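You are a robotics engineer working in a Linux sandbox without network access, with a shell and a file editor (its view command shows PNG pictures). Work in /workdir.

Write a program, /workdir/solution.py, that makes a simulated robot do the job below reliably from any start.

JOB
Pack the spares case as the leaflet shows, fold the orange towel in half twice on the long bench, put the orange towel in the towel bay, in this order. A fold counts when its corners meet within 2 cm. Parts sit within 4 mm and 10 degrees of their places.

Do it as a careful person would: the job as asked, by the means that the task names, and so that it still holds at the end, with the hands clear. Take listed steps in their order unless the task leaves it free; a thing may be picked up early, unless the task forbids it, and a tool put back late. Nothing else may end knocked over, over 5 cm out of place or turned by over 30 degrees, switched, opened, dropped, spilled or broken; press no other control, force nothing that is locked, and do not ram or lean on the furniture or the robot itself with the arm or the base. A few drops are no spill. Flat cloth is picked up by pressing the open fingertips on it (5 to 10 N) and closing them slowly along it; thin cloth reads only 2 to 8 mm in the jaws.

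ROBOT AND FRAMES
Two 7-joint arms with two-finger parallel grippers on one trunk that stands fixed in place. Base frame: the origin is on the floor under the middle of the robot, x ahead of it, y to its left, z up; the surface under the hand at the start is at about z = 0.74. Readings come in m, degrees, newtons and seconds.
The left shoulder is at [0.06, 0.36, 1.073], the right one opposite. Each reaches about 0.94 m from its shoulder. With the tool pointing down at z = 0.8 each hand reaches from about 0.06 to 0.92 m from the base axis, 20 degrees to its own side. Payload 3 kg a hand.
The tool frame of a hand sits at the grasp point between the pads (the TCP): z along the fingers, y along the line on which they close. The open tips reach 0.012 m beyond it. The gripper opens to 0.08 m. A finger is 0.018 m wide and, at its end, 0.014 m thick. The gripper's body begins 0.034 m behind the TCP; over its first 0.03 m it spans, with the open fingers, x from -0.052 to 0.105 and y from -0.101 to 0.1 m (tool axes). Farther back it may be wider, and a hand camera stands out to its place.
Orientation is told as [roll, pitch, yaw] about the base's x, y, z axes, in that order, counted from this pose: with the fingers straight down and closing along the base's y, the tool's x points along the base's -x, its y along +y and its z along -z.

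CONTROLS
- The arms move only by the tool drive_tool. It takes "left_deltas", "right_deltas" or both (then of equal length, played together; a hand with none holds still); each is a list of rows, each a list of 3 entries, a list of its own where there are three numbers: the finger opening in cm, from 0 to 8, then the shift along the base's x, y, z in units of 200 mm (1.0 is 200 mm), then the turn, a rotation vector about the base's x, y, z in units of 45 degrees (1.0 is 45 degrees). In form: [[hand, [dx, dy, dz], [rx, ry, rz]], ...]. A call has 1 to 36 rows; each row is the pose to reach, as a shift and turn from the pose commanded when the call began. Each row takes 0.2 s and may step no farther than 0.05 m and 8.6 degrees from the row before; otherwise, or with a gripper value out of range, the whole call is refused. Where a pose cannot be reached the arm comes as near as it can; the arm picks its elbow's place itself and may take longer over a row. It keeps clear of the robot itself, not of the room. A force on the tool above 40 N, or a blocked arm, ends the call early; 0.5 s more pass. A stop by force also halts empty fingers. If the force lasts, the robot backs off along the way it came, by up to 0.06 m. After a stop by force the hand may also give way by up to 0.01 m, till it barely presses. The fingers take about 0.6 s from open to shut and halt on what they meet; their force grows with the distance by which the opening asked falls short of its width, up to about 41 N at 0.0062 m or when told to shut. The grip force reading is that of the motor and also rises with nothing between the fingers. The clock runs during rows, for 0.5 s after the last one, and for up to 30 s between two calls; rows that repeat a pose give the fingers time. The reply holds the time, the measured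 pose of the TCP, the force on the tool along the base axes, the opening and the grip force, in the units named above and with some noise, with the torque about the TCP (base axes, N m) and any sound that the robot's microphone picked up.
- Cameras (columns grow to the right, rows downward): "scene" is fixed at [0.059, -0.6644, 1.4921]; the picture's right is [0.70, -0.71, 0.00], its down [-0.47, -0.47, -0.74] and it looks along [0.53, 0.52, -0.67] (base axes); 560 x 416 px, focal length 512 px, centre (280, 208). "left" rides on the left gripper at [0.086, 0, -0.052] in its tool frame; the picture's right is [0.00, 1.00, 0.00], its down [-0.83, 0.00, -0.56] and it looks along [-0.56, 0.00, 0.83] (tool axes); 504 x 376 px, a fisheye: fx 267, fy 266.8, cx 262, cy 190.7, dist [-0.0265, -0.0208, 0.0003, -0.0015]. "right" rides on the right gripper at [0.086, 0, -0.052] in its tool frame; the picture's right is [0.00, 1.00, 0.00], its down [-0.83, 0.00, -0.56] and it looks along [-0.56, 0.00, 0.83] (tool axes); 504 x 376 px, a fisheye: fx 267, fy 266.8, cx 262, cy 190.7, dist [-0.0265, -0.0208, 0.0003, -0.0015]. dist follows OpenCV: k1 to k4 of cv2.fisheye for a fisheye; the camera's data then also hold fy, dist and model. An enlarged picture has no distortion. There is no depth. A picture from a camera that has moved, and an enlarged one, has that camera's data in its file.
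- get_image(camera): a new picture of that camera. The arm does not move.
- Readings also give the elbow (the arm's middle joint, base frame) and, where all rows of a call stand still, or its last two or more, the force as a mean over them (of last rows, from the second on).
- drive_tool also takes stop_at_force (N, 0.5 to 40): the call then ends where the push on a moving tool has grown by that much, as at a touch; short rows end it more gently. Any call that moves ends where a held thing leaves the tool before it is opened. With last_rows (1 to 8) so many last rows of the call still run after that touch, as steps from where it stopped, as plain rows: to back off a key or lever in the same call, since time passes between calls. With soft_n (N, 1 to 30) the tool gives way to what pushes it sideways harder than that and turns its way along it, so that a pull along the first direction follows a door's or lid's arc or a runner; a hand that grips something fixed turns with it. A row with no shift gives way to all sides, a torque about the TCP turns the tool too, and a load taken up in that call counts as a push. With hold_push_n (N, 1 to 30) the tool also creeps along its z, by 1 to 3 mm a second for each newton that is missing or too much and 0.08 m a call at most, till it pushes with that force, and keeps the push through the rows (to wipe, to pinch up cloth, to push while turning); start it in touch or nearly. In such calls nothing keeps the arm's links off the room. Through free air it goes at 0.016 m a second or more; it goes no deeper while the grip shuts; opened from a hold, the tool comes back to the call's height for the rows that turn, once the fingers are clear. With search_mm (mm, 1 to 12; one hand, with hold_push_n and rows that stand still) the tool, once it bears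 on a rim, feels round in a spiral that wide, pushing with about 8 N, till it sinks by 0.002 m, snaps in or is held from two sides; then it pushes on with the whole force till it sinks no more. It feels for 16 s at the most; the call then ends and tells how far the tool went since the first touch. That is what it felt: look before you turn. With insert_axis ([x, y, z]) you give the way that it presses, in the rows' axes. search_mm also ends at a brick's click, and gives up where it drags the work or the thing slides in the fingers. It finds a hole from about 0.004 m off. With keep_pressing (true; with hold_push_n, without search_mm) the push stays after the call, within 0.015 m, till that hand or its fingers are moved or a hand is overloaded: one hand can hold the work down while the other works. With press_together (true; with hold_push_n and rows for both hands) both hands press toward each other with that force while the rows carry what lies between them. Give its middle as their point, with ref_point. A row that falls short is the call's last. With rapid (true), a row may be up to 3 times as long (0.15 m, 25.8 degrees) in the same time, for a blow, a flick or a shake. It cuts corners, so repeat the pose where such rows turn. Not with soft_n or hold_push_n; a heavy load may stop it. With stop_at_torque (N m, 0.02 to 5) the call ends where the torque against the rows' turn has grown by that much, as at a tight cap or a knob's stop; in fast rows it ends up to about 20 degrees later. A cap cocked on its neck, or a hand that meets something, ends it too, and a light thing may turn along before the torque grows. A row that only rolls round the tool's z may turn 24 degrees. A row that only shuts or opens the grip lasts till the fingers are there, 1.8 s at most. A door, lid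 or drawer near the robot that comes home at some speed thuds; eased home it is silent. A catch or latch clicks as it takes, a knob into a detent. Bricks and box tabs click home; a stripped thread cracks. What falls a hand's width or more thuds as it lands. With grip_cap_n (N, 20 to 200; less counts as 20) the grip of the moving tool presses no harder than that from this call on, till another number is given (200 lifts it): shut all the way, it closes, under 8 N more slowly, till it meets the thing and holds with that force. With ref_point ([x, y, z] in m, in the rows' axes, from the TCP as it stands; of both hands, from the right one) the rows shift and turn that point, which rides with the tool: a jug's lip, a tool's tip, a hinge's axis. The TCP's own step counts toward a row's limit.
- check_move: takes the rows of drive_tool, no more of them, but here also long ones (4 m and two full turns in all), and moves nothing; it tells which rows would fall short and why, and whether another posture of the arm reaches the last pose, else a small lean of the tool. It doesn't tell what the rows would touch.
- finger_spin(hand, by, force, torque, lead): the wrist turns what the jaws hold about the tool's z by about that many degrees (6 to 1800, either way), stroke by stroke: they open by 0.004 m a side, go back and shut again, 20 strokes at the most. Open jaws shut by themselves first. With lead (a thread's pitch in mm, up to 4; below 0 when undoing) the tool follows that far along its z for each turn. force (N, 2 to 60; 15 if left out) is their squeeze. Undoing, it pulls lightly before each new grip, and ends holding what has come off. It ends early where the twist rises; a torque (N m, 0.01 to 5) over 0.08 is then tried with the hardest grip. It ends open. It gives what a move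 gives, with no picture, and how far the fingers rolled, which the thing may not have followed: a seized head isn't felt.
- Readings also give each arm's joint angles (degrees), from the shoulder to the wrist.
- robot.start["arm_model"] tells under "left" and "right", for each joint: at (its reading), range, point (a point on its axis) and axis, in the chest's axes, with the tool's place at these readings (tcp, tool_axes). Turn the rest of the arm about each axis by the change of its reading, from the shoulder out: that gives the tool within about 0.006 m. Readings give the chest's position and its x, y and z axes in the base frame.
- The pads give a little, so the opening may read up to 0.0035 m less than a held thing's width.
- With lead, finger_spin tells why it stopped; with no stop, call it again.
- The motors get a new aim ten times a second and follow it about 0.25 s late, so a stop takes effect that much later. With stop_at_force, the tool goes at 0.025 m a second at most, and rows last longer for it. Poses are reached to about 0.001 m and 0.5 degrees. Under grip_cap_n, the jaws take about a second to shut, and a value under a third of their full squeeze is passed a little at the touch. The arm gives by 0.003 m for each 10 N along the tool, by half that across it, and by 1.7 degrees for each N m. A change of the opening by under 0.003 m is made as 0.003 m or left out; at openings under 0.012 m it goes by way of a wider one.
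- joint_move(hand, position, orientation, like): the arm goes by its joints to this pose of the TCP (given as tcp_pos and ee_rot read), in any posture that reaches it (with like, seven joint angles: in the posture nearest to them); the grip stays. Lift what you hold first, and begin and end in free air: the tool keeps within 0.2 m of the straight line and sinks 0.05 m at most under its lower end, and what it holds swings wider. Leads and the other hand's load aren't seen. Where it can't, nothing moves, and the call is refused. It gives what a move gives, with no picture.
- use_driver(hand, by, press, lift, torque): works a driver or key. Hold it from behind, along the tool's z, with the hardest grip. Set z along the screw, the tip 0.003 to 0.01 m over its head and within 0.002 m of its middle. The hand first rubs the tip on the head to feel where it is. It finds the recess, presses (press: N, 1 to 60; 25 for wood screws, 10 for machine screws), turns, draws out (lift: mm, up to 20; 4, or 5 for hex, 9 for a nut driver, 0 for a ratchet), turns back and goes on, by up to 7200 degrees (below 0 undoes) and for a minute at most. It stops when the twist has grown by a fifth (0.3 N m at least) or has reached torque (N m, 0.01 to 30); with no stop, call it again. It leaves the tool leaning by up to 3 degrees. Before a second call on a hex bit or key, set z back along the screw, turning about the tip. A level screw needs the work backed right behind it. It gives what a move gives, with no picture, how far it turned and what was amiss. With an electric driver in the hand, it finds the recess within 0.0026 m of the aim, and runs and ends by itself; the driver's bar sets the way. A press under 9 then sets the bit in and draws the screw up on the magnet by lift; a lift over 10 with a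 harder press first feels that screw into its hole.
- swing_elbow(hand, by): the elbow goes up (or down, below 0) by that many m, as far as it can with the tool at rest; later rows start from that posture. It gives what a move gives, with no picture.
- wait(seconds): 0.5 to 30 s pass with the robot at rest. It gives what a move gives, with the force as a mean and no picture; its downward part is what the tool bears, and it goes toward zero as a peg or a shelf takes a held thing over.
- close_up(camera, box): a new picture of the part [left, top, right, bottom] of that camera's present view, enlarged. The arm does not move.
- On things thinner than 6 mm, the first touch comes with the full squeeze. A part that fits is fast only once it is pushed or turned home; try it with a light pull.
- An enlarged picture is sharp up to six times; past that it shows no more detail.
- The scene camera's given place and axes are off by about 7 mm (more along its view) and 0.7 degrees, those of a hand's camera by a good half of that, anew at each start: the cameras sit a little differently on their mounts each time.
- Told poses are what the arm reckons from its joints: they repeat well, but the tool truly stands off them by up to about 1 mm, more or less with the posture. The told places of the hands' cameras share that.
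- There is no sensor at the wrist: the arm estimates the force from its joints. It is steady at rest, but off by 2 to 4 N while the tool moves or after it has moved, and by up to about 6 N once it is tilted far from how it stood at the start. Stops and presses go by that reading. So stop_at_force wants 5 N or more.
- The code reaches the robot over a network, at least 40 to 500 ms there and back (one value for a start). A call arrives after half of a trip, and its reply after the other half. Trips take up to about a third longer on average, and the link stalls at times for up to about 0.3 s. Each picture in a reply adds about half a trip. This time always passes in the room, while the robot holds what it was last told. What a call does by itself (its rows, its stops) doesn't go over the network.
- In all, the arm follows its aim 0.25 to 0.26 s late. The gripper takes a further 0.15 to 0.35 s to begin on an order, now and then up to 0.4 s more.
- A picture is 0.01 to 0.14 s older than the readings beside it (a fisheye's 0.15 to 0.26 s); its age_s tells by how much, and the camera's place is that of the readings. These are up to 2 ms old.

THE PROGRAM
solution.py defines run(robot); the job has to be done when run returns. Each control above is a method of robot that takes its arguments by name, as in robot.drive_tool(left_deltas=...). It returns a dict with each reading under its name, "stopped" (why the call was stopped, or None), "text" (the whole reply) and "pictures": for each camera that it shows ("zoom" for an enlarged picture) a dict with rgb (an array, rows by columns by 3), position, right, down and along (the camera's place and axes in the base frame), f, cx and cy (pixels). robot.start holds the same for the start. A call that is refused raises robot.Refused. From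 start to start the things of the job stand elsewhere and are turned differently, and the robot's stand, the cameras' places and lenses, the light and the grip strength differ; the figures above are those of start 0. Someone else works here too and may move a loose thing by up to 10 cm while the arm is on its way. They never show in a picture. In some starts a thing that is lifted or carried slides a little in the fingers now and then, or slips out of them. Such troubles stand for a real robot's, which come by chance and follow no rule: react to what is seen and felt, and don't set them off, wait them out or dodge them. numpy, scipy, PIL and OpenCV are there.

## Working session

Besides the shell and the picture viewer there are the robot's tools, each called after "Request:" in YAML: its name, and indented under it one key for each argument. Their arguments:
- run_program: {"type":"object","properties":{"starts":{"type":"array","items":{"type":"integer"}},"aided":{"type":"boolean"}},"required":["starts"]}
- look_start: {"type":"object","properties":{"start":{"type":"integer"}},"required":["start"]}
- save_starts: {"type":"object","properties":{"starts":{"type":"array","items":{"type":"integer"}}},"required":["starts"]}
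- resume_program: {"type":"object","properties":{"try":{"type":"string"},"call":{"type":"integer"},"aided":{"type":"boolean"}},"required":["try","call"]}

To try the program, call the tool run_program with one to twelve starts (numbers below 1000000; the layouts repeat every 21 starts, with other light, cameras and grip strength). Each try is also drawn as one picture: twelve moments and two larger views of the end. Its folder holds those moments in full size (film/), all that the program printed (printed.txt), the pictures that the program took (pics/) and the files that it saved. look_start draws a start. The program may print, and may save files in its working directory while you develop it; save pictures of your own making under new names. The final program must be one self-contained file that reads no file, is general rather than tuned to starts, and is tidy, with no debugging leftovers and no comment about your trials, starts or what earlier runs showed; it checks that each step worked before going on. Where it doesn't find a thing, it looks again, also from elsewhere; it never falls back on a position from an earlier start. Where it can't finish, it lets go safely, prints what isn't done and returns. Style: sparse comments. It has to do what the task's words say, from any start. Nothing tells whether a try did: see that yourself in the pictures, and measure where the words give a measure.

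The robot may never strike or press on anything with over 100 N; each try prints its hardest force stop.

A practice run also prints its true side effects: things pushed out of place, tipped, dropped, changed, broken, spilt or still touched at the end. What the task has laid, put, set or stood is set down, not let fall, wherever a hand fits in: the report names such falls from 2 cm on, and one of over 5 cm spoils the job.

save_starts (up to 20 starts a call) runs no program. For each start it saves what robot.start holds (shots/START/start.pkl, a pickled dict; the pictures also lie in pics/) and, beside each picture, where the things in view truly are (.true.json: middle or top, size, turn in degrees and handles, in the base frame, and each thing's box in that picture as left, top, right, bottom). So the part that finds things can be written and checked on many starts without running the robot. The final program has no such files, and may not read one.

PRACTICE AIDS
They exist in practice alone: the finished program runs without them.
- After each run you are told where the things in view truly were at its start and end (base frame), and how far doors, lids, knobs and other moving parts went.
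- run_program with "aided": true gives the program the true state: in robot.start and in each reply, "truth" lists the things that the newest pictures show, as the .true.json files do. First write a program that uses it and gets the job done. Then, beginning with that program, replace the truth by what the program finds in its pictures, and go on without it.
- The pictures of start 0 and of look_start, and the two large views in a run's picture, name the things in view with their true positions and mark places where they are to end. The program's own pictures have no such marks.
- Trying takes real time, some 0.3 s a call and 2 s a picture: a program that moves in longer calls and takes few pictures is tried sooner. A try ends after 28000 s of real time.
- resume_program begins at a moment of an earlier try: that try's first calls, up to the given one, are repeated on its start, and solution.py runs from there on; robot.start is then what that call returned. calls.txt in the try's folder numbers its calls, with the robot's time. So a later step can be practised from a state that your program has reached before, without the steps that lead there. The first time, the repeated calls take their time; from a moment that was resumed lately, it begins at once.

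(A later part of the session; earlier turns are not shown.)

View /workdir/tmp/o.png

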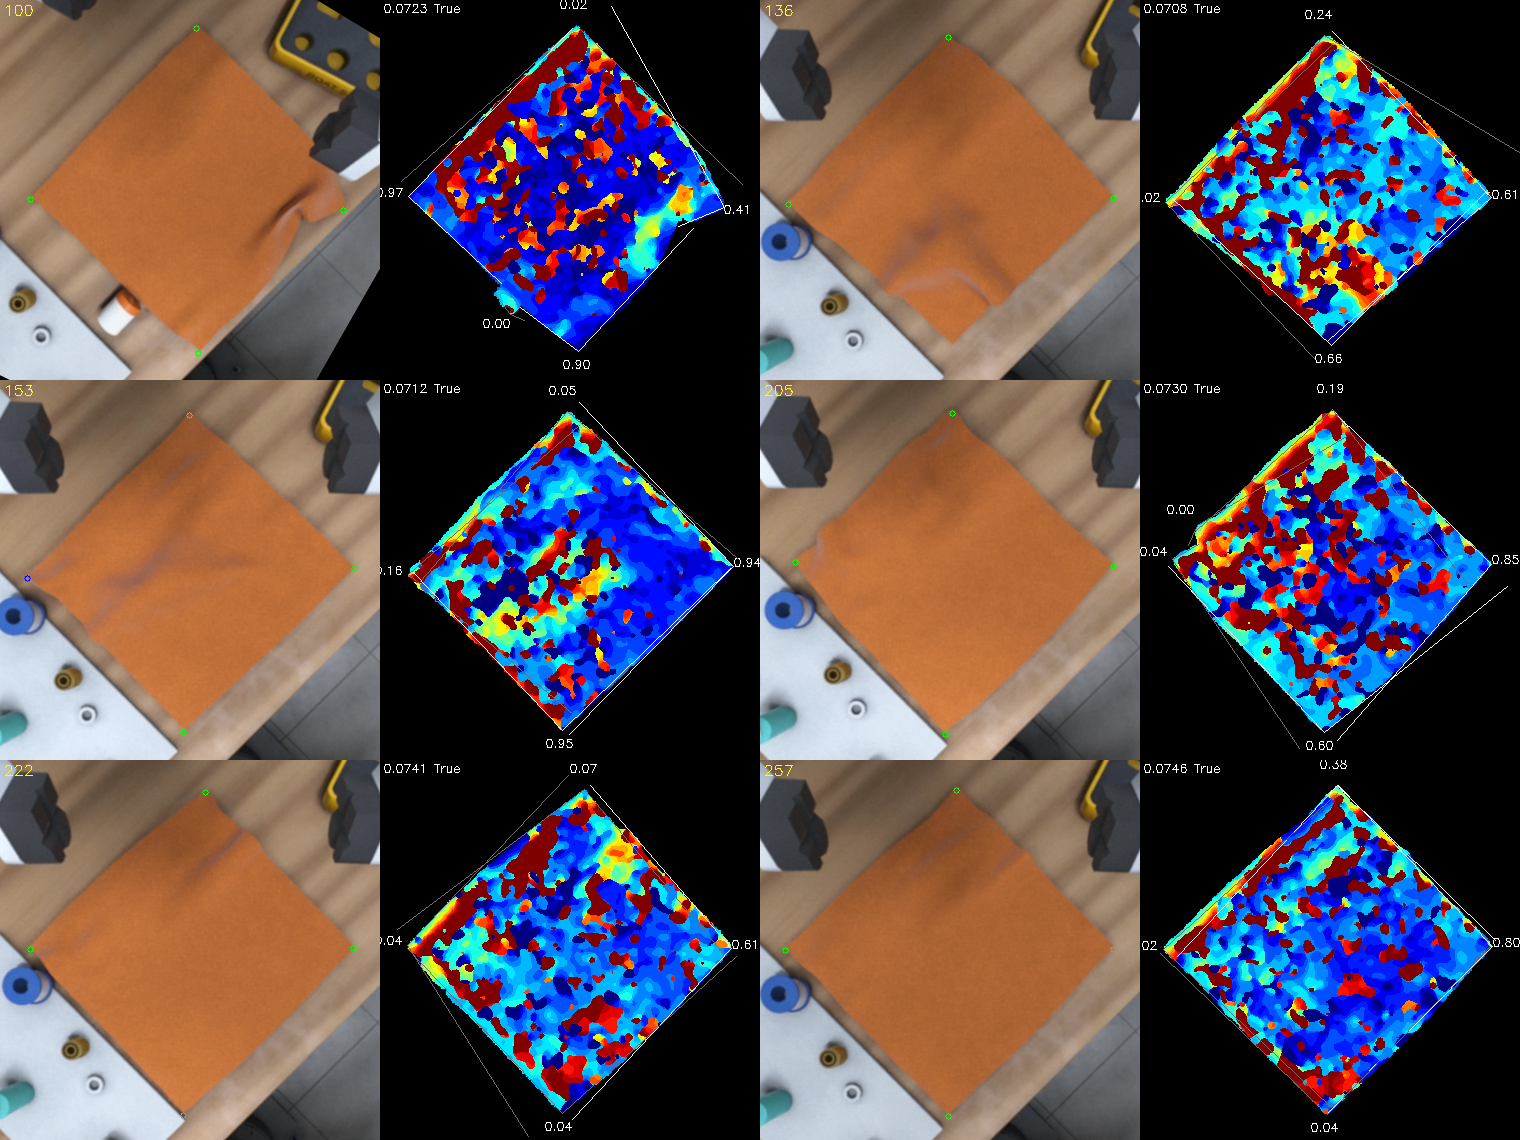

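```bash
cd /workdir && wc -l src/*.py && cat src/00_core.py
```

```text
   440 src/00_core.py
    87 src/10_edges.py
    40 src/12_colours.py
    57 src/15_calibrate.py
   205 src/20_shapes.py
    72 src/30_site.py
   195 src/35_survey.py
   261 src/40_finding.py
   217 src/50_planning.py
   325 src/55_packing.py
   125 src/60_cloth.py
   399 src/70_towel.py
    49 src/90_job.py
  2472 total
"""Pack the spares case, fold the orange towel twice and lay it in the towel bay."""
import copy
import itertools

import cv2
import numpy as np
from scipy import ndimage
from scipy.optimize import least_squares, minimize
from scipy.spatial.transform import Rotation

BENCH = 0.74
UP = np.array([0.0, 0.0, 1.0])
DOWNWARD = np.diag([-1.0, 1.0, -1.0])
SIDE = {"left": 1, "right": -1}
OTHER = {"left": "right", "right": "left"}
SHOULDER = {hand: np.array([0.06, 0.36 * side, 1.073]) for hand, side in SIDE.items()}
LENS, SIGHT = np.array([0.086, 0.0, -0.052]), np.array([-0.56, 0.0, 0.83])
TIP = 0.012
SAFE, TALLEST = 0.9, 0.825
ORIGIN = np.zeros(3), np.eye(3)
PLAY = 0.0045


class Trouble(Exception):
    """A step did not come off."""


# ---------------------------------------------------------------- geometry

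def unit(v):
    v = np.asarray(v, float)
    return v / (np.linalg.norm(v, axis=-1, keepdims=True) + 1e-12)


def norm(v):
    return np.linalg.norm(v, axis=-1)


def wrap(degrees):
    return (degrees + 180.0) % 360.0 - 180.0


def turn(vector):
    return Rotation.from_rotvec(vector).as_matrix()


def spin(degrees):
    c, s = np.cos(np.radians(degrees)), np.sin(np.radians(degrees))
    return np.array([[c, -s, 0], [s, c, 0], [0, 0, 1.0]])


def lean(degrees):
    c, s = np.cos(np.radians(degrees)), np.sin(np.radians(degrees))
    return np.array([[c, 0, s], [0, 1.0, 0], [-s, 0, c]])


def tool(yaw, pitch=0.0):
    """Tool axes; a positive pitch raises the camera's side."""
    return spin(yaw) @ lean(pitch) @ DOWNWARD


def heading(v):
    return np.degrees(np.arctan2(v[1], v[0]))


def bearing(degrees):
    return spin(degrees)[:, 0]


def at(xy, z):
    return np.array([xy[0], xy[1], z], float)


def angle(a, b):
    return np.degrees(np.arccos(np.clip(np.sum(unit(a) * unit(b), -1), -1, 1)))


def swing(a, b):
    """The rotation vector of the shortest turn from direction a to b."""
    axis = np.cross(a, b)
    if norm(axis) < 1e-9:
        axis = np.cross(a, [0.6, 0.8, 0.0])
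    return unit(axis) * np.radians(angle(a, b))


def turn_between(Ra, Rb):
    return Rotation.from_matrix(Rb @ Ra.T).as_rotvec()


def yaw_and_tilt(R):
    tilt = swing(-UP, R[:, 2])
    return heading(-(turn(-tilt) @ R)[:, 0]), tilt


# ---------------------------------------------------------------- pictures

class View:
    """A picture with the place of its camera."""

    def __init__(self, data, mount=np.zeros(6)):
        self.data = data
        self.rgb = np.ascontiguousarray(data["rgb"])
        self.shape = self.rgb.shape[:2]
        self.focal = np.array([data["f"], data.get("fy", data["f"])], float)
        self.centre = np.array([data["cx"], data["cy"]], float) - 0.5
        self.dist = data["dist"] if data.get("model") == "fisheye" else None
        u, _, vt = np.linalg.svd(np.array([data["right"], data["down"], data["along"]], float).T)
        self.told = np.array(data["position"], float), u @ vt
        self.hidden = np.zeros(self.shape, bool)
        self.maps = {}
        self.remount(mount)

    def remount(self, mount):
        position, axes = self.told
        self.eye = position + axes @ mount[:3]
        self.axes = axes @ turn(mount[3:])

    def project(self, points):
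        c = (np.asarray(points) - self.eye) @ self.axes
        if self.dist is None:
            return self.centre + self.focal * c[..., :2] / np.maximum(c[..., 2:], 1e-3)
        r = np.hypot(c[..., 0], c[..., 1]) + 1e-12
        t = np.minimum(np.arctan2(r, c[..., 2]), 1.4)
        bent = t * (1 + sum(k * t ** (2 * i + 2) for i, k in enumerate(self.dist)))
        return self.centre + self.focal * c[..., :2] * (bent / r)[..., None]

    def on_plane(self, z):
        """For an enlarged picture: the points at a height that its pixels show."""
        u, v = np.meshgrid(np.arange(self.shape[1]), np.arange(self.shape[0]))
        rays = np.dstack([(np.dstack([u, v]) - self.centre) / self.focal, np.ones(self.shape)]) @ self.axes.T
        return self.eye + rays * (z - self.eye[2]) / np.minimum(rays[..., 2:], -0.05)

    def inside(self, pixels, border=0):
        return ((pixels >= border) & (pixels <= np.array(self.shape[::-1]) - 1 - border)).all(-1)

    def sample(self, image, pixels):
        if not pixels.size:
            return np.zeros(pixels.shape[:-1] + image.shape[2:], image.dtype)
        got = cv2.remap(image, np.float32(pixels).reshape(-1, pixels.shape[-2], 2), None, cv2.INTER_LINEAR)
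        return got.reshape(pixels.shape[:-1] + image.shape[2:])

    def colour(self):
        if "colour" not in self.maps:
            self.maps["colour"] = cv2.GaussianBlur(np.float32(self.rgb), (0, 0), 0.8) / 255
        return self.maps["colour"]

    def tone(self):
        """Log ratios of red and of blue to green, and log brightness."""
        if "tone" not in self.maps:
            r, g, b = cv2.split(np.log(self.colour() + 0.02))
            self.maps["tone"] = cv2.merge([r - g, b - g, (r + g + b) / 3])
        return self.maps["tone"]

    def cover(self, *hulls):
        """The pixels within the convex hulls of sets of points."""
        mask = np.zeros(self.shape, np.uint8)
        for points in hulls:
            if ((points - self.eye) @ self.axes[:, 2]).min() > 0.005:
                cv2.fillConvexPoly(mask, cv2.convexHull(np.int32(self.project(points).clip(-9e3, 9e3))), 1)
        return mask > 0

    def sees(self, pixels, border=2):
        return self.inside(pixels, border) & (self.sample(self.hidden.view(np.uint8), pixels) == 0)


# ---------------------------------------------------------------- the arms

def box_corners(low, high):
    return np.array(list(itertools.product(*zip(low, high))))


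def hand_boxes(opening):
    """The gripper as boxes (low corner, high corner) in the tool frame; the four of the fingers come first."""
    g = opening / 2
    return np.array([
        [[-0.009, g, -0.012], [0.009, g + 0.0155, TIP]],
        [[-0.009, -g - 0.0155, -0.012], [0.009, -g, TIP]],
        [[-0.011, g + 0.004, -0.036], [0.011, g + 0.027, -0.010]],
        [[-0.011, -g - 0.027, -0.036], [0.011, -g - 0.004, -0.010]],
        [[-0.021, -0.103, -0.070], [0.021, 0.103, -0.034]],
        [[-0.032, -0.105, -0.130], [0.032, 0.105, -0.065]],
        [[-0.052, -0.018, -0.086], [-0.020, 0.018, -0.044]],
        [[0.076, -0.016, -0.087], [0.101, 0.016, -0.054]],
        [[0.076, -0.016, -0.087], [0.113, 0.016, -0.068]],
        [[0.020, -0.008, -0.102], [0.085, 0.008, -0.070]],
        [[-0.050, -0.050, -0.290], [0.050, 0.050, -0.110]],
        [[-0.066, -0.090, -0.160], [0.066, 0.090, -0.115]],
    ])


def hand_gaps(p, R, opening, points):
    """For stacks of poses: how far each box of the hand is from the nearest of some points."""
    points = points[norm(points - p.mean(0)) < 0.32 + norm(p - p.mean(0)).max()]
    boxes = hand_boxes(opening)
    if not len(points):
        return np.ones((len(p), len(boxes)))
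    local = np.float32((points - p[:, None]) @ R)
    gaps = []
    for low, high in np.float32(boxes):
        x, y, z = (np.maximum(low[k] - local[..., k], local[..., k] - high[k]) for k in range(3))
        outside = np.sqrt(np.maximum(x, 0) ** 2 + np.maximum(y, 0) ** 2 + np.maximum(z, 0) ** 2)
        gaps.append((outside + np.minimum(np.maximum(np.maximum(x, y), z), 0)).min(1))
    return np.array(gaps).T


def hide_hand(view):
    p, R = view.tool
    g = view.opening / 2
    pad = box_corners([-0.0095, g - 0.0007, -0.007], [0.0095, g + 0.0157, TIP])
    link = np.r_[box_corners([-0.01, g + 0.007, -0.007], [0.01, g + 0.017, -0.005]),
                 box_corners([-0.012, g + 0.017, -0.026], [0.012, g + 0.028, -0.021])]
    root = box_corners([-0.012, g + 0.011, -0.04], [0.012, g + 0.028, -0.021])
    body = [box_corners([-0.025, y, -0.06], [0.024, y + 0.03, -0.033]) for y in np.arange(-0.105, 0.1, 0.03)]
    pieces = [piece * [1, side, 1] for piece in (pad, link, root) for side in (1, -1)] + body
    view.hidden = view.cover(*[piece @ R.T + p for piece in pieces])


def posture(hand, p, R):
    """Wrist, elbow and joints 5 to 7 of an arm with its elbow up, for stacks of tool poses."""
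    shoulder = SHOULDER[hand]
    upper, fore = 0.3266, 0.3928
    z = R[..., 2]
    flange = p - 0.207 * z
    out = unit((flange - shoulder) * [1, 1, 0])
    offset = unit(np.cross(z, np.cross(out, UP)))
    for _ in range(8):
        wrist = flange - 0.088 * offset
        span = norm(wrist - shoulder)
        line = unit(wrist - shoulder)
        across = unit(np.cross(UP, line))
        over = np.cross(line, across)
        s = np.clip(span, 0.1, upper + fore - 1e-3)
        a = np.arccos((upper ** 2 + s ** 2 - fore ** 2) / (2 * upper * s))[..., None]
        b = np.arccos((fore ** 2 + s ** 2 - upper ** 2) / (2 * fore * s))[..., None] + 0.2116
        forearm = np.cos(b) * line - np.sin(b) * over
        offset = unit(offset + unit(forearm - np.sum(forearm * z, -1, keepdims=True) * z))
    elbow = shoulder + upper * (np.cos(a) * line + np.sin(a) * over)
    hinge = np.cross(offset, z)
    q7 = np.degrees(np.arctan2(np.sum(offset * R[..., 1], -1), -np.sum(offset * R[..., 0], -1)))
    return wrist, elbow, span, angle(hinge, across), angle(forearm, z), wrap(SIDE[hand] * -q7 + 45) - 45


def strain(hand, p, R, nearest=0.3):
    """How awkward tool poses are for an arm: 0 is easy, 1 and more is out of reach."""
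    _, _, span, q5, q6, q7 = posture(hand, p, R)
    return np.max([(span - 0.62) / 0.09, 1 + (nearest - span) / 0.1, (q5 - 45) / 70, (29 - q6) / 32, (q6 - 115) / 40,
                   (np.abs(q7 + 45) - 115) / 42, 0 * span], axis=0)


def arms_apart(left, right):
    """The room between the forearms and wrists of the two arms, for stacks of their tool poses."""
    t = np.linspace(0, 1, 7)[:, None]
    links = []
    for hand, (p, R) in zip(SIDE, (left, right)):
        wrist, elbow, tip, z = (v[..., None, :] for v in (*posture(hand, p, R)[:2], p, R[..., 2]))
        links.append(np.concatenate([elbow + t * (wrist - elbow), tip - (0.14 + 0.12 * t) * z], -2))
    return norm(links[0][..., None, :] - links[1][..., None, :, :]).min((-1, -2)) - 0.11


def leaning(hand, p, R, degrees):
    """Tool axes with the fingers leaning away from the shoulder, which stretches the reach."""
    axis = np.cross(unit((p - SHOULDER[hand]) * [1, 1, 0]), UP)
    return turn(np.radians(degrees) * axis) @ R


def eased(hand, p, R, limit=0.7):
    """The tool's axes, leaning no more than the reach calls for."""
    leans = np.array(sorted(range(-24, 40, 3), key=abs))
    options = leaning(hand, p, R, leans[:, None])
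    load = strain(hand, np.tile(p, (len(options), 1)), options)
    return options[np.argmin(np.maximum(load, limit) + 0.003 * np.abs(leans))]


def viewpoint(hand, eye, target, yaw):
    """The easiest tool pose, turned little from a yaw, with the camera at an eye and facing a target; and its cost."""
    yaws = np.arange(0, 360, 15)
    R = np.array([turn(swing(tool(y) @ SIGHT, target - eye)) @ tool(y) for y in yaws])
    p = eye - R @ LENS
    cost = np.maximum(strain(hand, p, R), 0.5) + 0.001 * np.abs(wrap(yaws - yaw)) + 0.004 * angle(R[..., 2], -UP)
    return (p[cost.argmin()], R[cost.argmin()]), cost.min()


def route(hand, start, end, t):
    """Poses at the fractions t of the way between two, turning so that the wrist stays within its range."""
    (yaw0, tilt0), (yaw1, tilt1) = yaw_and_tilt(start[1]), yaw_and_tilt(end[1])
    middle0, middle1 = (heading(p - SHOULDER[hand]) - 45 * SIDE[hand] for p in (start[0], end[0]))
    wound0, wound1 = SIDE[hand] * (posture(hand, *map(np.array, zip(start, end)))[-1] + 45)
    sweep = (wound1 + wrap(yaw1 - middle1 - wound1)) - (wound0 + wrap(yaw0 - middle0 - wound0)) + wrap(middle1 - middle0)
    if abs(sweep) > 335 and norm((end[0] - start[0])[:2]) < 0.1:
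        sweep = wrap(sweep)
    t = np.asarray(t)[:, None]
    R = turn(tilt0 + t * (tilt1 - tilt0)) @ turn(np.radians(yaw0 + t * sweep) * UP) @ DOWNWARD
    return start[0] + t * (end[0] - start[0]), R


def rows_needed(hand, start, end):
    _, R = route(hand, start, end, np.linspace(0, 1, 13))
    turning = np.degrees(norm(Rotation.from_matrix(R[1:] @ R[:-1].transpose(0, 2, 1)).as_rotvec())).max() * 12
    return max(norm(end[0] - start[0]) / 0.048, turning / 8.2)


class Rig:
    """The robot's controls in terms of poses in the base frame."""

    def __init__(self, robot):
        self.robot = robot
        self.now = robot.start
        self.asked = {hand: 0.08 for hand in SIDE}
        self.mount = {hand: np.zeros(6) for hand in SIDE}
        self.lens = {}
        for hand in SIDE:
            data = robot.start["pictures"][hand]
            p, R = self.pose(hand)
            local = {key: R.T @ data[key] for key in ("right", "down", "along")}
            self.lens[hand] = View({**data, **local, "position": R.T @ (data["position"] - p)})

    def pose(self, hand):
        R = Rotation.from_euler("xyz", self.now[hand + "_ee_rot"], degrees=True).as_matrix() @ DOWNWARD
        return np.array(self.now[hand + "_tcp_pos"], float), R

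    def opening(self, hand):
        return self.now[hand + "_opening"]

    def wait(self, seconds):
        self.now = self.robot.wait(seconds=seconds)

    def drive(self, rows, **options):
        """Play rows of (position, axes, opening) for one or both hands; returns why they were stopped, if they were."""
        count = len(next(iter(rows.values())))
        for first in range(0, count, 36):
            deltas = {}
            for hand, poses in rows.items():
                p0, R0 = poses[first - 1][:2] if first else self.pose(hand)
                deltas[hand + "_deltas"] = [
                    [float(np.clip(g * 100, 0, 8)), ((p - p0) / 0.2).tolist(),
                     (np.degrees(turn_between(R0, R)) / 45).tolist()] for p, R, g in poses[first:first + 36]]
                self.asked[hand] = poses[first:first + 36][-1][2]
            self.now = self.robot.drive_tool(**deltas, **options)
            if self.now["stopped"] or "out of reach" in self.now["text"]:
                return self.now["stopped"] or "out of reach"
        return None

    def move_both(self, stops, grip=None, pace=1.0, rest=0, **options):
        """Move hands through as many stops each, in step."""
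        rows = {hand: [] for hand in stops}
        paths = [[self.pose(hand), *stops[hand]] for hand in stops]
        for legs in zip(*[list(zip(path, path[1:])) for path in paths]):
            count = int(max(rows_needed(hand, *leg) for hand, leg in zip(stops, legs)) / pace) + 1
            for hand, leg in zip(stops, legs):
                g = self.asked[hand] if grip is None else grip
                rows[hand] += [(p, R, g) for p, R in zip(*route(hand, *leg, np.arange(1, count + 1) / count))]
        return self.drive({hand: poses + poses[-1:] * rest for hand, poses in rows.items()}, **options)

    def move(self, hand, *stops, **options):
        return self.move_both({hand: stops}, **options)

    def go(self, stops, **options):
        """Like move_both, for free air: a move that is cut short is an error."""
        stopped = self.move_both(stops, **options)
        if stopped:
            raise Trouble(f"a move was cut short ({stopped})")

    def over(self, hand, height=SAFE):
        p, R = self.pose(hand)
        return at(p, max(p[2], height)), R

    def park(self, *hands):
        """Take empty hands up and out to their sides, with the elbows up."""
        homes = {hand: (np.array([0.4, 0.63 * SIDE[hand], 1.05]), tool(0)) for hand in hands}
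        away = [hand for hand in hands if self.miss(hand, *homes[hand]) > 0.02]
        if away and self.move_both({hand: [self.over(hand), homes[hand]] for hand in away}):
            for hand in away:
                self.move(hand, self.over(hand))
                self.move(hand, homes[hand])
        for hand in away:
            bent = np.abs(self.now[hand + "_joint angles"])[[2, 4]].max() > 65
            if (bent or self.miss(hand, *homes[hand]) > 0.02) and not self.unwind(hand, *homes[hand]):
                raise Trouble(f"the {hand} arm cannot be parked")

    def unwind(self, hand, p, R):
        """Go by the joints to a pose, with the elbow up and a little outward; whether the arm could."""
        wrist, *_, q7 = posture(hand, p, R)
        like = [-SIDE[hand] * heading(wrist - SHOULDER[hand]) - 24, 30, 22, 115, -20, 40, q7 + 14]
        angles = Rotation.from_matrix(R @ DOWNWARD).as_euler("xyz", degrees=True)
        try:
            self.now = self.robot.joint_move(hand=hand, position=p.tolist(), orientation=angles.tolist(),
                                             like=[float(q) for q in like])
        except self.robot.Refused:
            return False
        return True

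    def untwist(self, hand):
        """Put an empty arm right if its wrist has got wound the other way round."""
        if abs(self.now[hand + "_joint angles"][6] - posture(hand, *self.pose(hand))[-1]) > 100:
            self.move(hand, self.over(hand))
            p = self.pose(hand)[0] + 0.03 * UP
            self.unwind(hand, p, tool(heading(p - SHOULDER[hand])))

    def gather(self, poses, grip):
        """Bring both hands near some poses, a little to their own sides, with the elbows out of each other's way."""
        spots = {hand: at(p, SAFE + 0.02) + [0, 0.07 * SIDE[hand], 0] for hand, (p, _) in poses.items()}
        wide = {hand: (p, eased(hand, p, poses[hand][1])) for hand, p in spots.items()}
        self.move_both({hand: [self.over(hand), wide[hand]] for hand in SIDE}, grip)
        for hand in SIDE:
            if not 3 < self.now[hand + "_joint angles"][2] < 70 or self.miss(hand, *wide[hand]) > 0.02:
                self.unwind(hand, *wide[hand])

    def set_grip(self, hands, openings, **options):
        return self.drive({hand: [(*self.pose(hand), g) for g in openings] for hand in hands}, **options)

    def miss(self, hand, p, R):
        """How far the hand is from a pose, in m, with a degree counted as a millimetre."""
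        p0, R0 = self.pose(hand)
        return max(norm(p - p0), np.degrees(norm(turn_between(R0, R))) / 1000)

    def face(self, hand, eye, target, yaw=None):
        """Bring an empty hand's camera to an eye, or as near as the arm reaches."""
        self.untwist(hand)
        pose, _ = viewpoint(hand, eye, target, yaw_and_tilt(self.pose(hand)[1])[0] if yaw is None else yaw)
        stopped = self.move(hand, self.over(hand), pose, grip=0.08, rest=2)
        if stopped == "out of reach":
            self.wait(0.5)
        elif stopped:
            raise Trouble(f"a move was cut short ({stopped})")

    def look(self, hand, centre=None, radius=None):
        """A picture from a hand's camera: the whole of it, or enlarged about a point."""
        p, R = self.pose(hand)
        if centre is None:
            data = self.robot.get_image(camera=hand)["pictures"][hand]
        else:
            lens = self.lens[hand]
            local = R.T @ (centre - p)
            half = int(np.clip(lens.focal[0] * np.arctan(radius / norm(local - lens.eye)), 42, 150))
            u, v = np.clip(lens.project(local), half, np.array(lens.shape[::-1]) - half).astype(int).tolist()
            data = self.robot.close_up(camera=hand, box=[u - half, v - half, u + half, v + half])["pictures"]["zoom"]
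        view = View(data, self.mount[hand])
        view.hand, view.tool, view.opening = hand, (p, R), self.opening(hand)
        hide_hand(view)
        return view
```

```bash
cd /workdir && cat src/60_cloth.py
```

```text
# ---------------------------------------------------------------- seeing the towel

class Corner:
    """A tip of the towel's outline: the directions and lengths of its two edges, and how like a real corner it is."""

    def __init__(self, point, ways, lengths, score):
        self.point, self.ways, self.lengths, self.score = point, ways, lengths, score
        self.inward = unit(ways[0] + ways[1])


class Cloth:
    """The towel from above: its outline, and its height over the bench from the parallax of its weave."""
    CELL, HALF, PITCH = 0.00125, 0.27, 0.002

    def __init__(self, views, middle, level):
        self.views = views
        steps = np.arange(-self.HALF, self.HALF, self.CELL)
        self.origin = middle[:2] - self.HALF
        self.xy = np.dstack(np.meshgrid(middle[0] + steps, middle[1] + steps))
        votes, sights, bench, weaves = 0, 0, True, []
        for view in views:
            pixels = view.project(self.plane(level))
            seen = view.sees(pixels)
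            tone = view.tone() - wood_tone(view.sample(view.tone(), pixels)[seen])
            orange = (tone[..., 0] > 0.15) & (tone[..., 1] < 0.05) & (tone[..., 1] > -0.75)
            wood = norm(tone[..., :2]) < 0.1
            plain = ndimage.binary_erosion(orange, iterations=3) | ndimage.binary_erosion(wood, iterations=5)
            grey = np.log(np.float32(view.rgb).mean(-1) + 5)
            weaves.append(np.tanh((blur(grey, 0.7) - blur(grey, 2.2)) / 0.015) * (plain & ~view.hidden))
            votes += seen * view.sample(np.float32(orange), pixels)
            sights += seen
            bench &= seen & (view.sample(np.float32(wood), pixels) > 0.5)
        mask = cv2.morphologyEx(np.uint8(votes > 0.6 * sights), cv2.MORPH_OPEN, np.ones((3, 3)))
        contours, _ = cv2.findContours(mask, cv2.RETR_EXTERNAL, cv2.CHAIN_APPROX_NONE)
        contour = max(contours, key=cv2.contourArea, default=None)
        self.area = 0 if contour is None else cv2.contourArea(contour) * self.CELL ** 2
        if self.area < 0.004:
            raise Trouble("the towel is not in sight")
        self.mask = cv2.drawContours(np.zeros_like(mask), [contour], 0, 1, -1) > 0
        self.whole = not (ndimage.binary_dilation(self.mask, iterations=3) & ~ndimage.binary_erosion(sights > 0)).any()
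        self.centre = at(self.xy[self.mask].mean(0), BENCH)
        self.outline = self.trace(self.origin + contour[:, 0] * self.CELL)
        self.height = self.relief(views, weaves, ndimage.binary_erosion(bench, iterations=16))
        self.corners = self.find_corners()

    def plane(self, height):
        return np.dstack([self.xy, np.full(self.xy.shape[:2], BENCH + height)])

    def trace(self, points):
        """Evenly spaced points, anticlockwise."""
        if cv2.contourArea(np.float32(points), True) < 0:
            points = points[::-1]
        points = ndimage.gaussian_filter1d(points, 1.2, axis=0, mode="wrap")
        run = np.r_[0, np.cumsum(norm(np.diff(points, axis=0)))]
        even = np.arange(0, run[-1], self.PITCH)
        return np.c_[np.interp(even, run, points[:, 0]), np.interp(even, run, points[:, 1]), np.full(len(even), BENCH)]

    def relief(self, views, weaves, wood):
        levels = np.arange(-0.008, 0.052, 0.0015)
        match = []
        for level in levels:
            layers = [view.sample(weave, view.project(self.plane(level))) for view, weave in zip(views, weaves)]
            power = sum(layer ** 2 for layer in layers)
            agreement = blur(sum(layers) ** 2 - power, 3.2) / (blur(power, 3.2) + 0.05)
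            match.append(agreement + 0.7 * blur(agreement, 8))
        match = np.array(match)
        fine = np.arange(levels[0], 0.008, 0.0002)
        on_wood = ndimage.map_coordinates(match[:, wood].sum(1), [(fine - levels[0]) / 0.0015])
        return ndimage.median_filter(levels[match.argmax(0)], 5) - fine[on_wood.argmax()]

    def read(self, grid, points):
        cells = np.rint((np.asarray(points)[..., :2] - self.origin) / self.CELL).astype(int).clip(0, len(grid) - 1)
        return grid[cells[..., 1], cells[..., 0]]

    def find_corners(self):
        line = self.outline
        ahead, behind = (unit(np.roll(line, -k, axis=0) - line) for k in (11, -11))
        tip = np.where(np.cross(ahead, behind)[:, 2] > 0, angle(ahead, behind), 180)
        corners = []
        for i in np.nonzero((tip < 128) & (tip == ndimage.minimum_filter1d(tip, 17, mode="wrap")))[0]:
            sides = [line[(i + sign * np.arange(140)) % len(line)] for sign in (1, -1)]
            ways = [unit(side[13:20].mean(0) - side[3:8].mean(0)) for side in sides]
            point = line[i] - 0.001 * unit(ways[0] + ways[1])
            lengths, rough = [], 0
            for side, way, sign in zip(sides, ways, (1, -1)):
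                along = unit(side[8:] - side[:-8])
                bent = angle(along[2:], unit(side[10:] - point)) > 28
                lengths.append(norm(side[(bent.argmax() if bent.any() else 130) + 6] - point))
                rough += np.abs((side[2:20] - point) @ np.cross(UP, way)).mean()
            patch = [point + a * ways[0] + b * ways[1] for a in (0.01, 0.02, 0.03) for b in (0.01, 0.02, 0.03)]
            thick = max(np.median(self.read(self.height, patch)) - 0.007, 0)
            score = np.exp(-((angle(*ways) - 90) / 20) ** 2 - (rough / 0.006) ** 2) / (1 + (thick / 0.005) ** 2)
            corners.append(Corner(point, ways, lengths, score))
        return corners

    def quad(self):
        """Corners of the four straight sides that fit the outline, and how far the outline strays from them."""
        line = self.outline[:, :2]
        box = cv2.boxPoints(cv2.minAreaRect(np.float32(line))).astype(float)
        sides = []
        for a, b in zip(box, np.roll(box, -1, axis=0)):
            along = unit(b - a)
            run, off = (line - a) @ along / norm(b - a), np.abs((line - a) @ [-along[1], along[0]])
            near = line[(run > 0.1) & (run < 0.9) & (off < 0.03)]
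            if len(near) < 10:
                return np.c_[box, np.full(4, BENCH)], 1.0
            vx, vy, x, y = cv2.fitLine(np.float32(near), cv2.DIST_L1, 0, 1e-4, 1e-3).ravel()
            sides.append([-vy, vx, vx * y - vy * x])
        sides = np.array(sides, float)
        corners = np.array([np.linalg.lstsq(sides[[i - 1, i], :2], sides[[i - 1, i], 2])[0] for i in range(4)])
        stray = max(norm(line - corners[:, None]).min(1).max(), np.abs(line @ sides[:, :2].T - sides[:, 2]).min(1).max())
        return np.c_[corners, np.full(4, BENCH)], stray

    def top_edge(self, origin, inward, along):
        """How far inward from a point the edge of the top layer lies: the first line met on the way out."""
        depths, slants = np.arange(0.07, -0.014, -0.0005), np.linspace(-0.35, 0.35, 15)
        run = np.linspace(0.008, 0.034, 30)
        points = origin + (depths[:, None] + slants[:, None, None] * run)[..., None] * inward + run[:, None] * along
        strength = 0
        for view in self.views:
            tone = view.sample(view.tone(), view.project(points)).mean(2)
            strength += (ndimage.gaussian_filter1d(tone, 1.2, axis=1, order=1) ** 2).sum(-1)
        best = np.sqrt(strength.max(0) / len(self.views))
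        peaks = (best == ndimage.maximum_filter1d(best, 13)) & (best > 0.026)
        return depths[peaks.argmax()]
```

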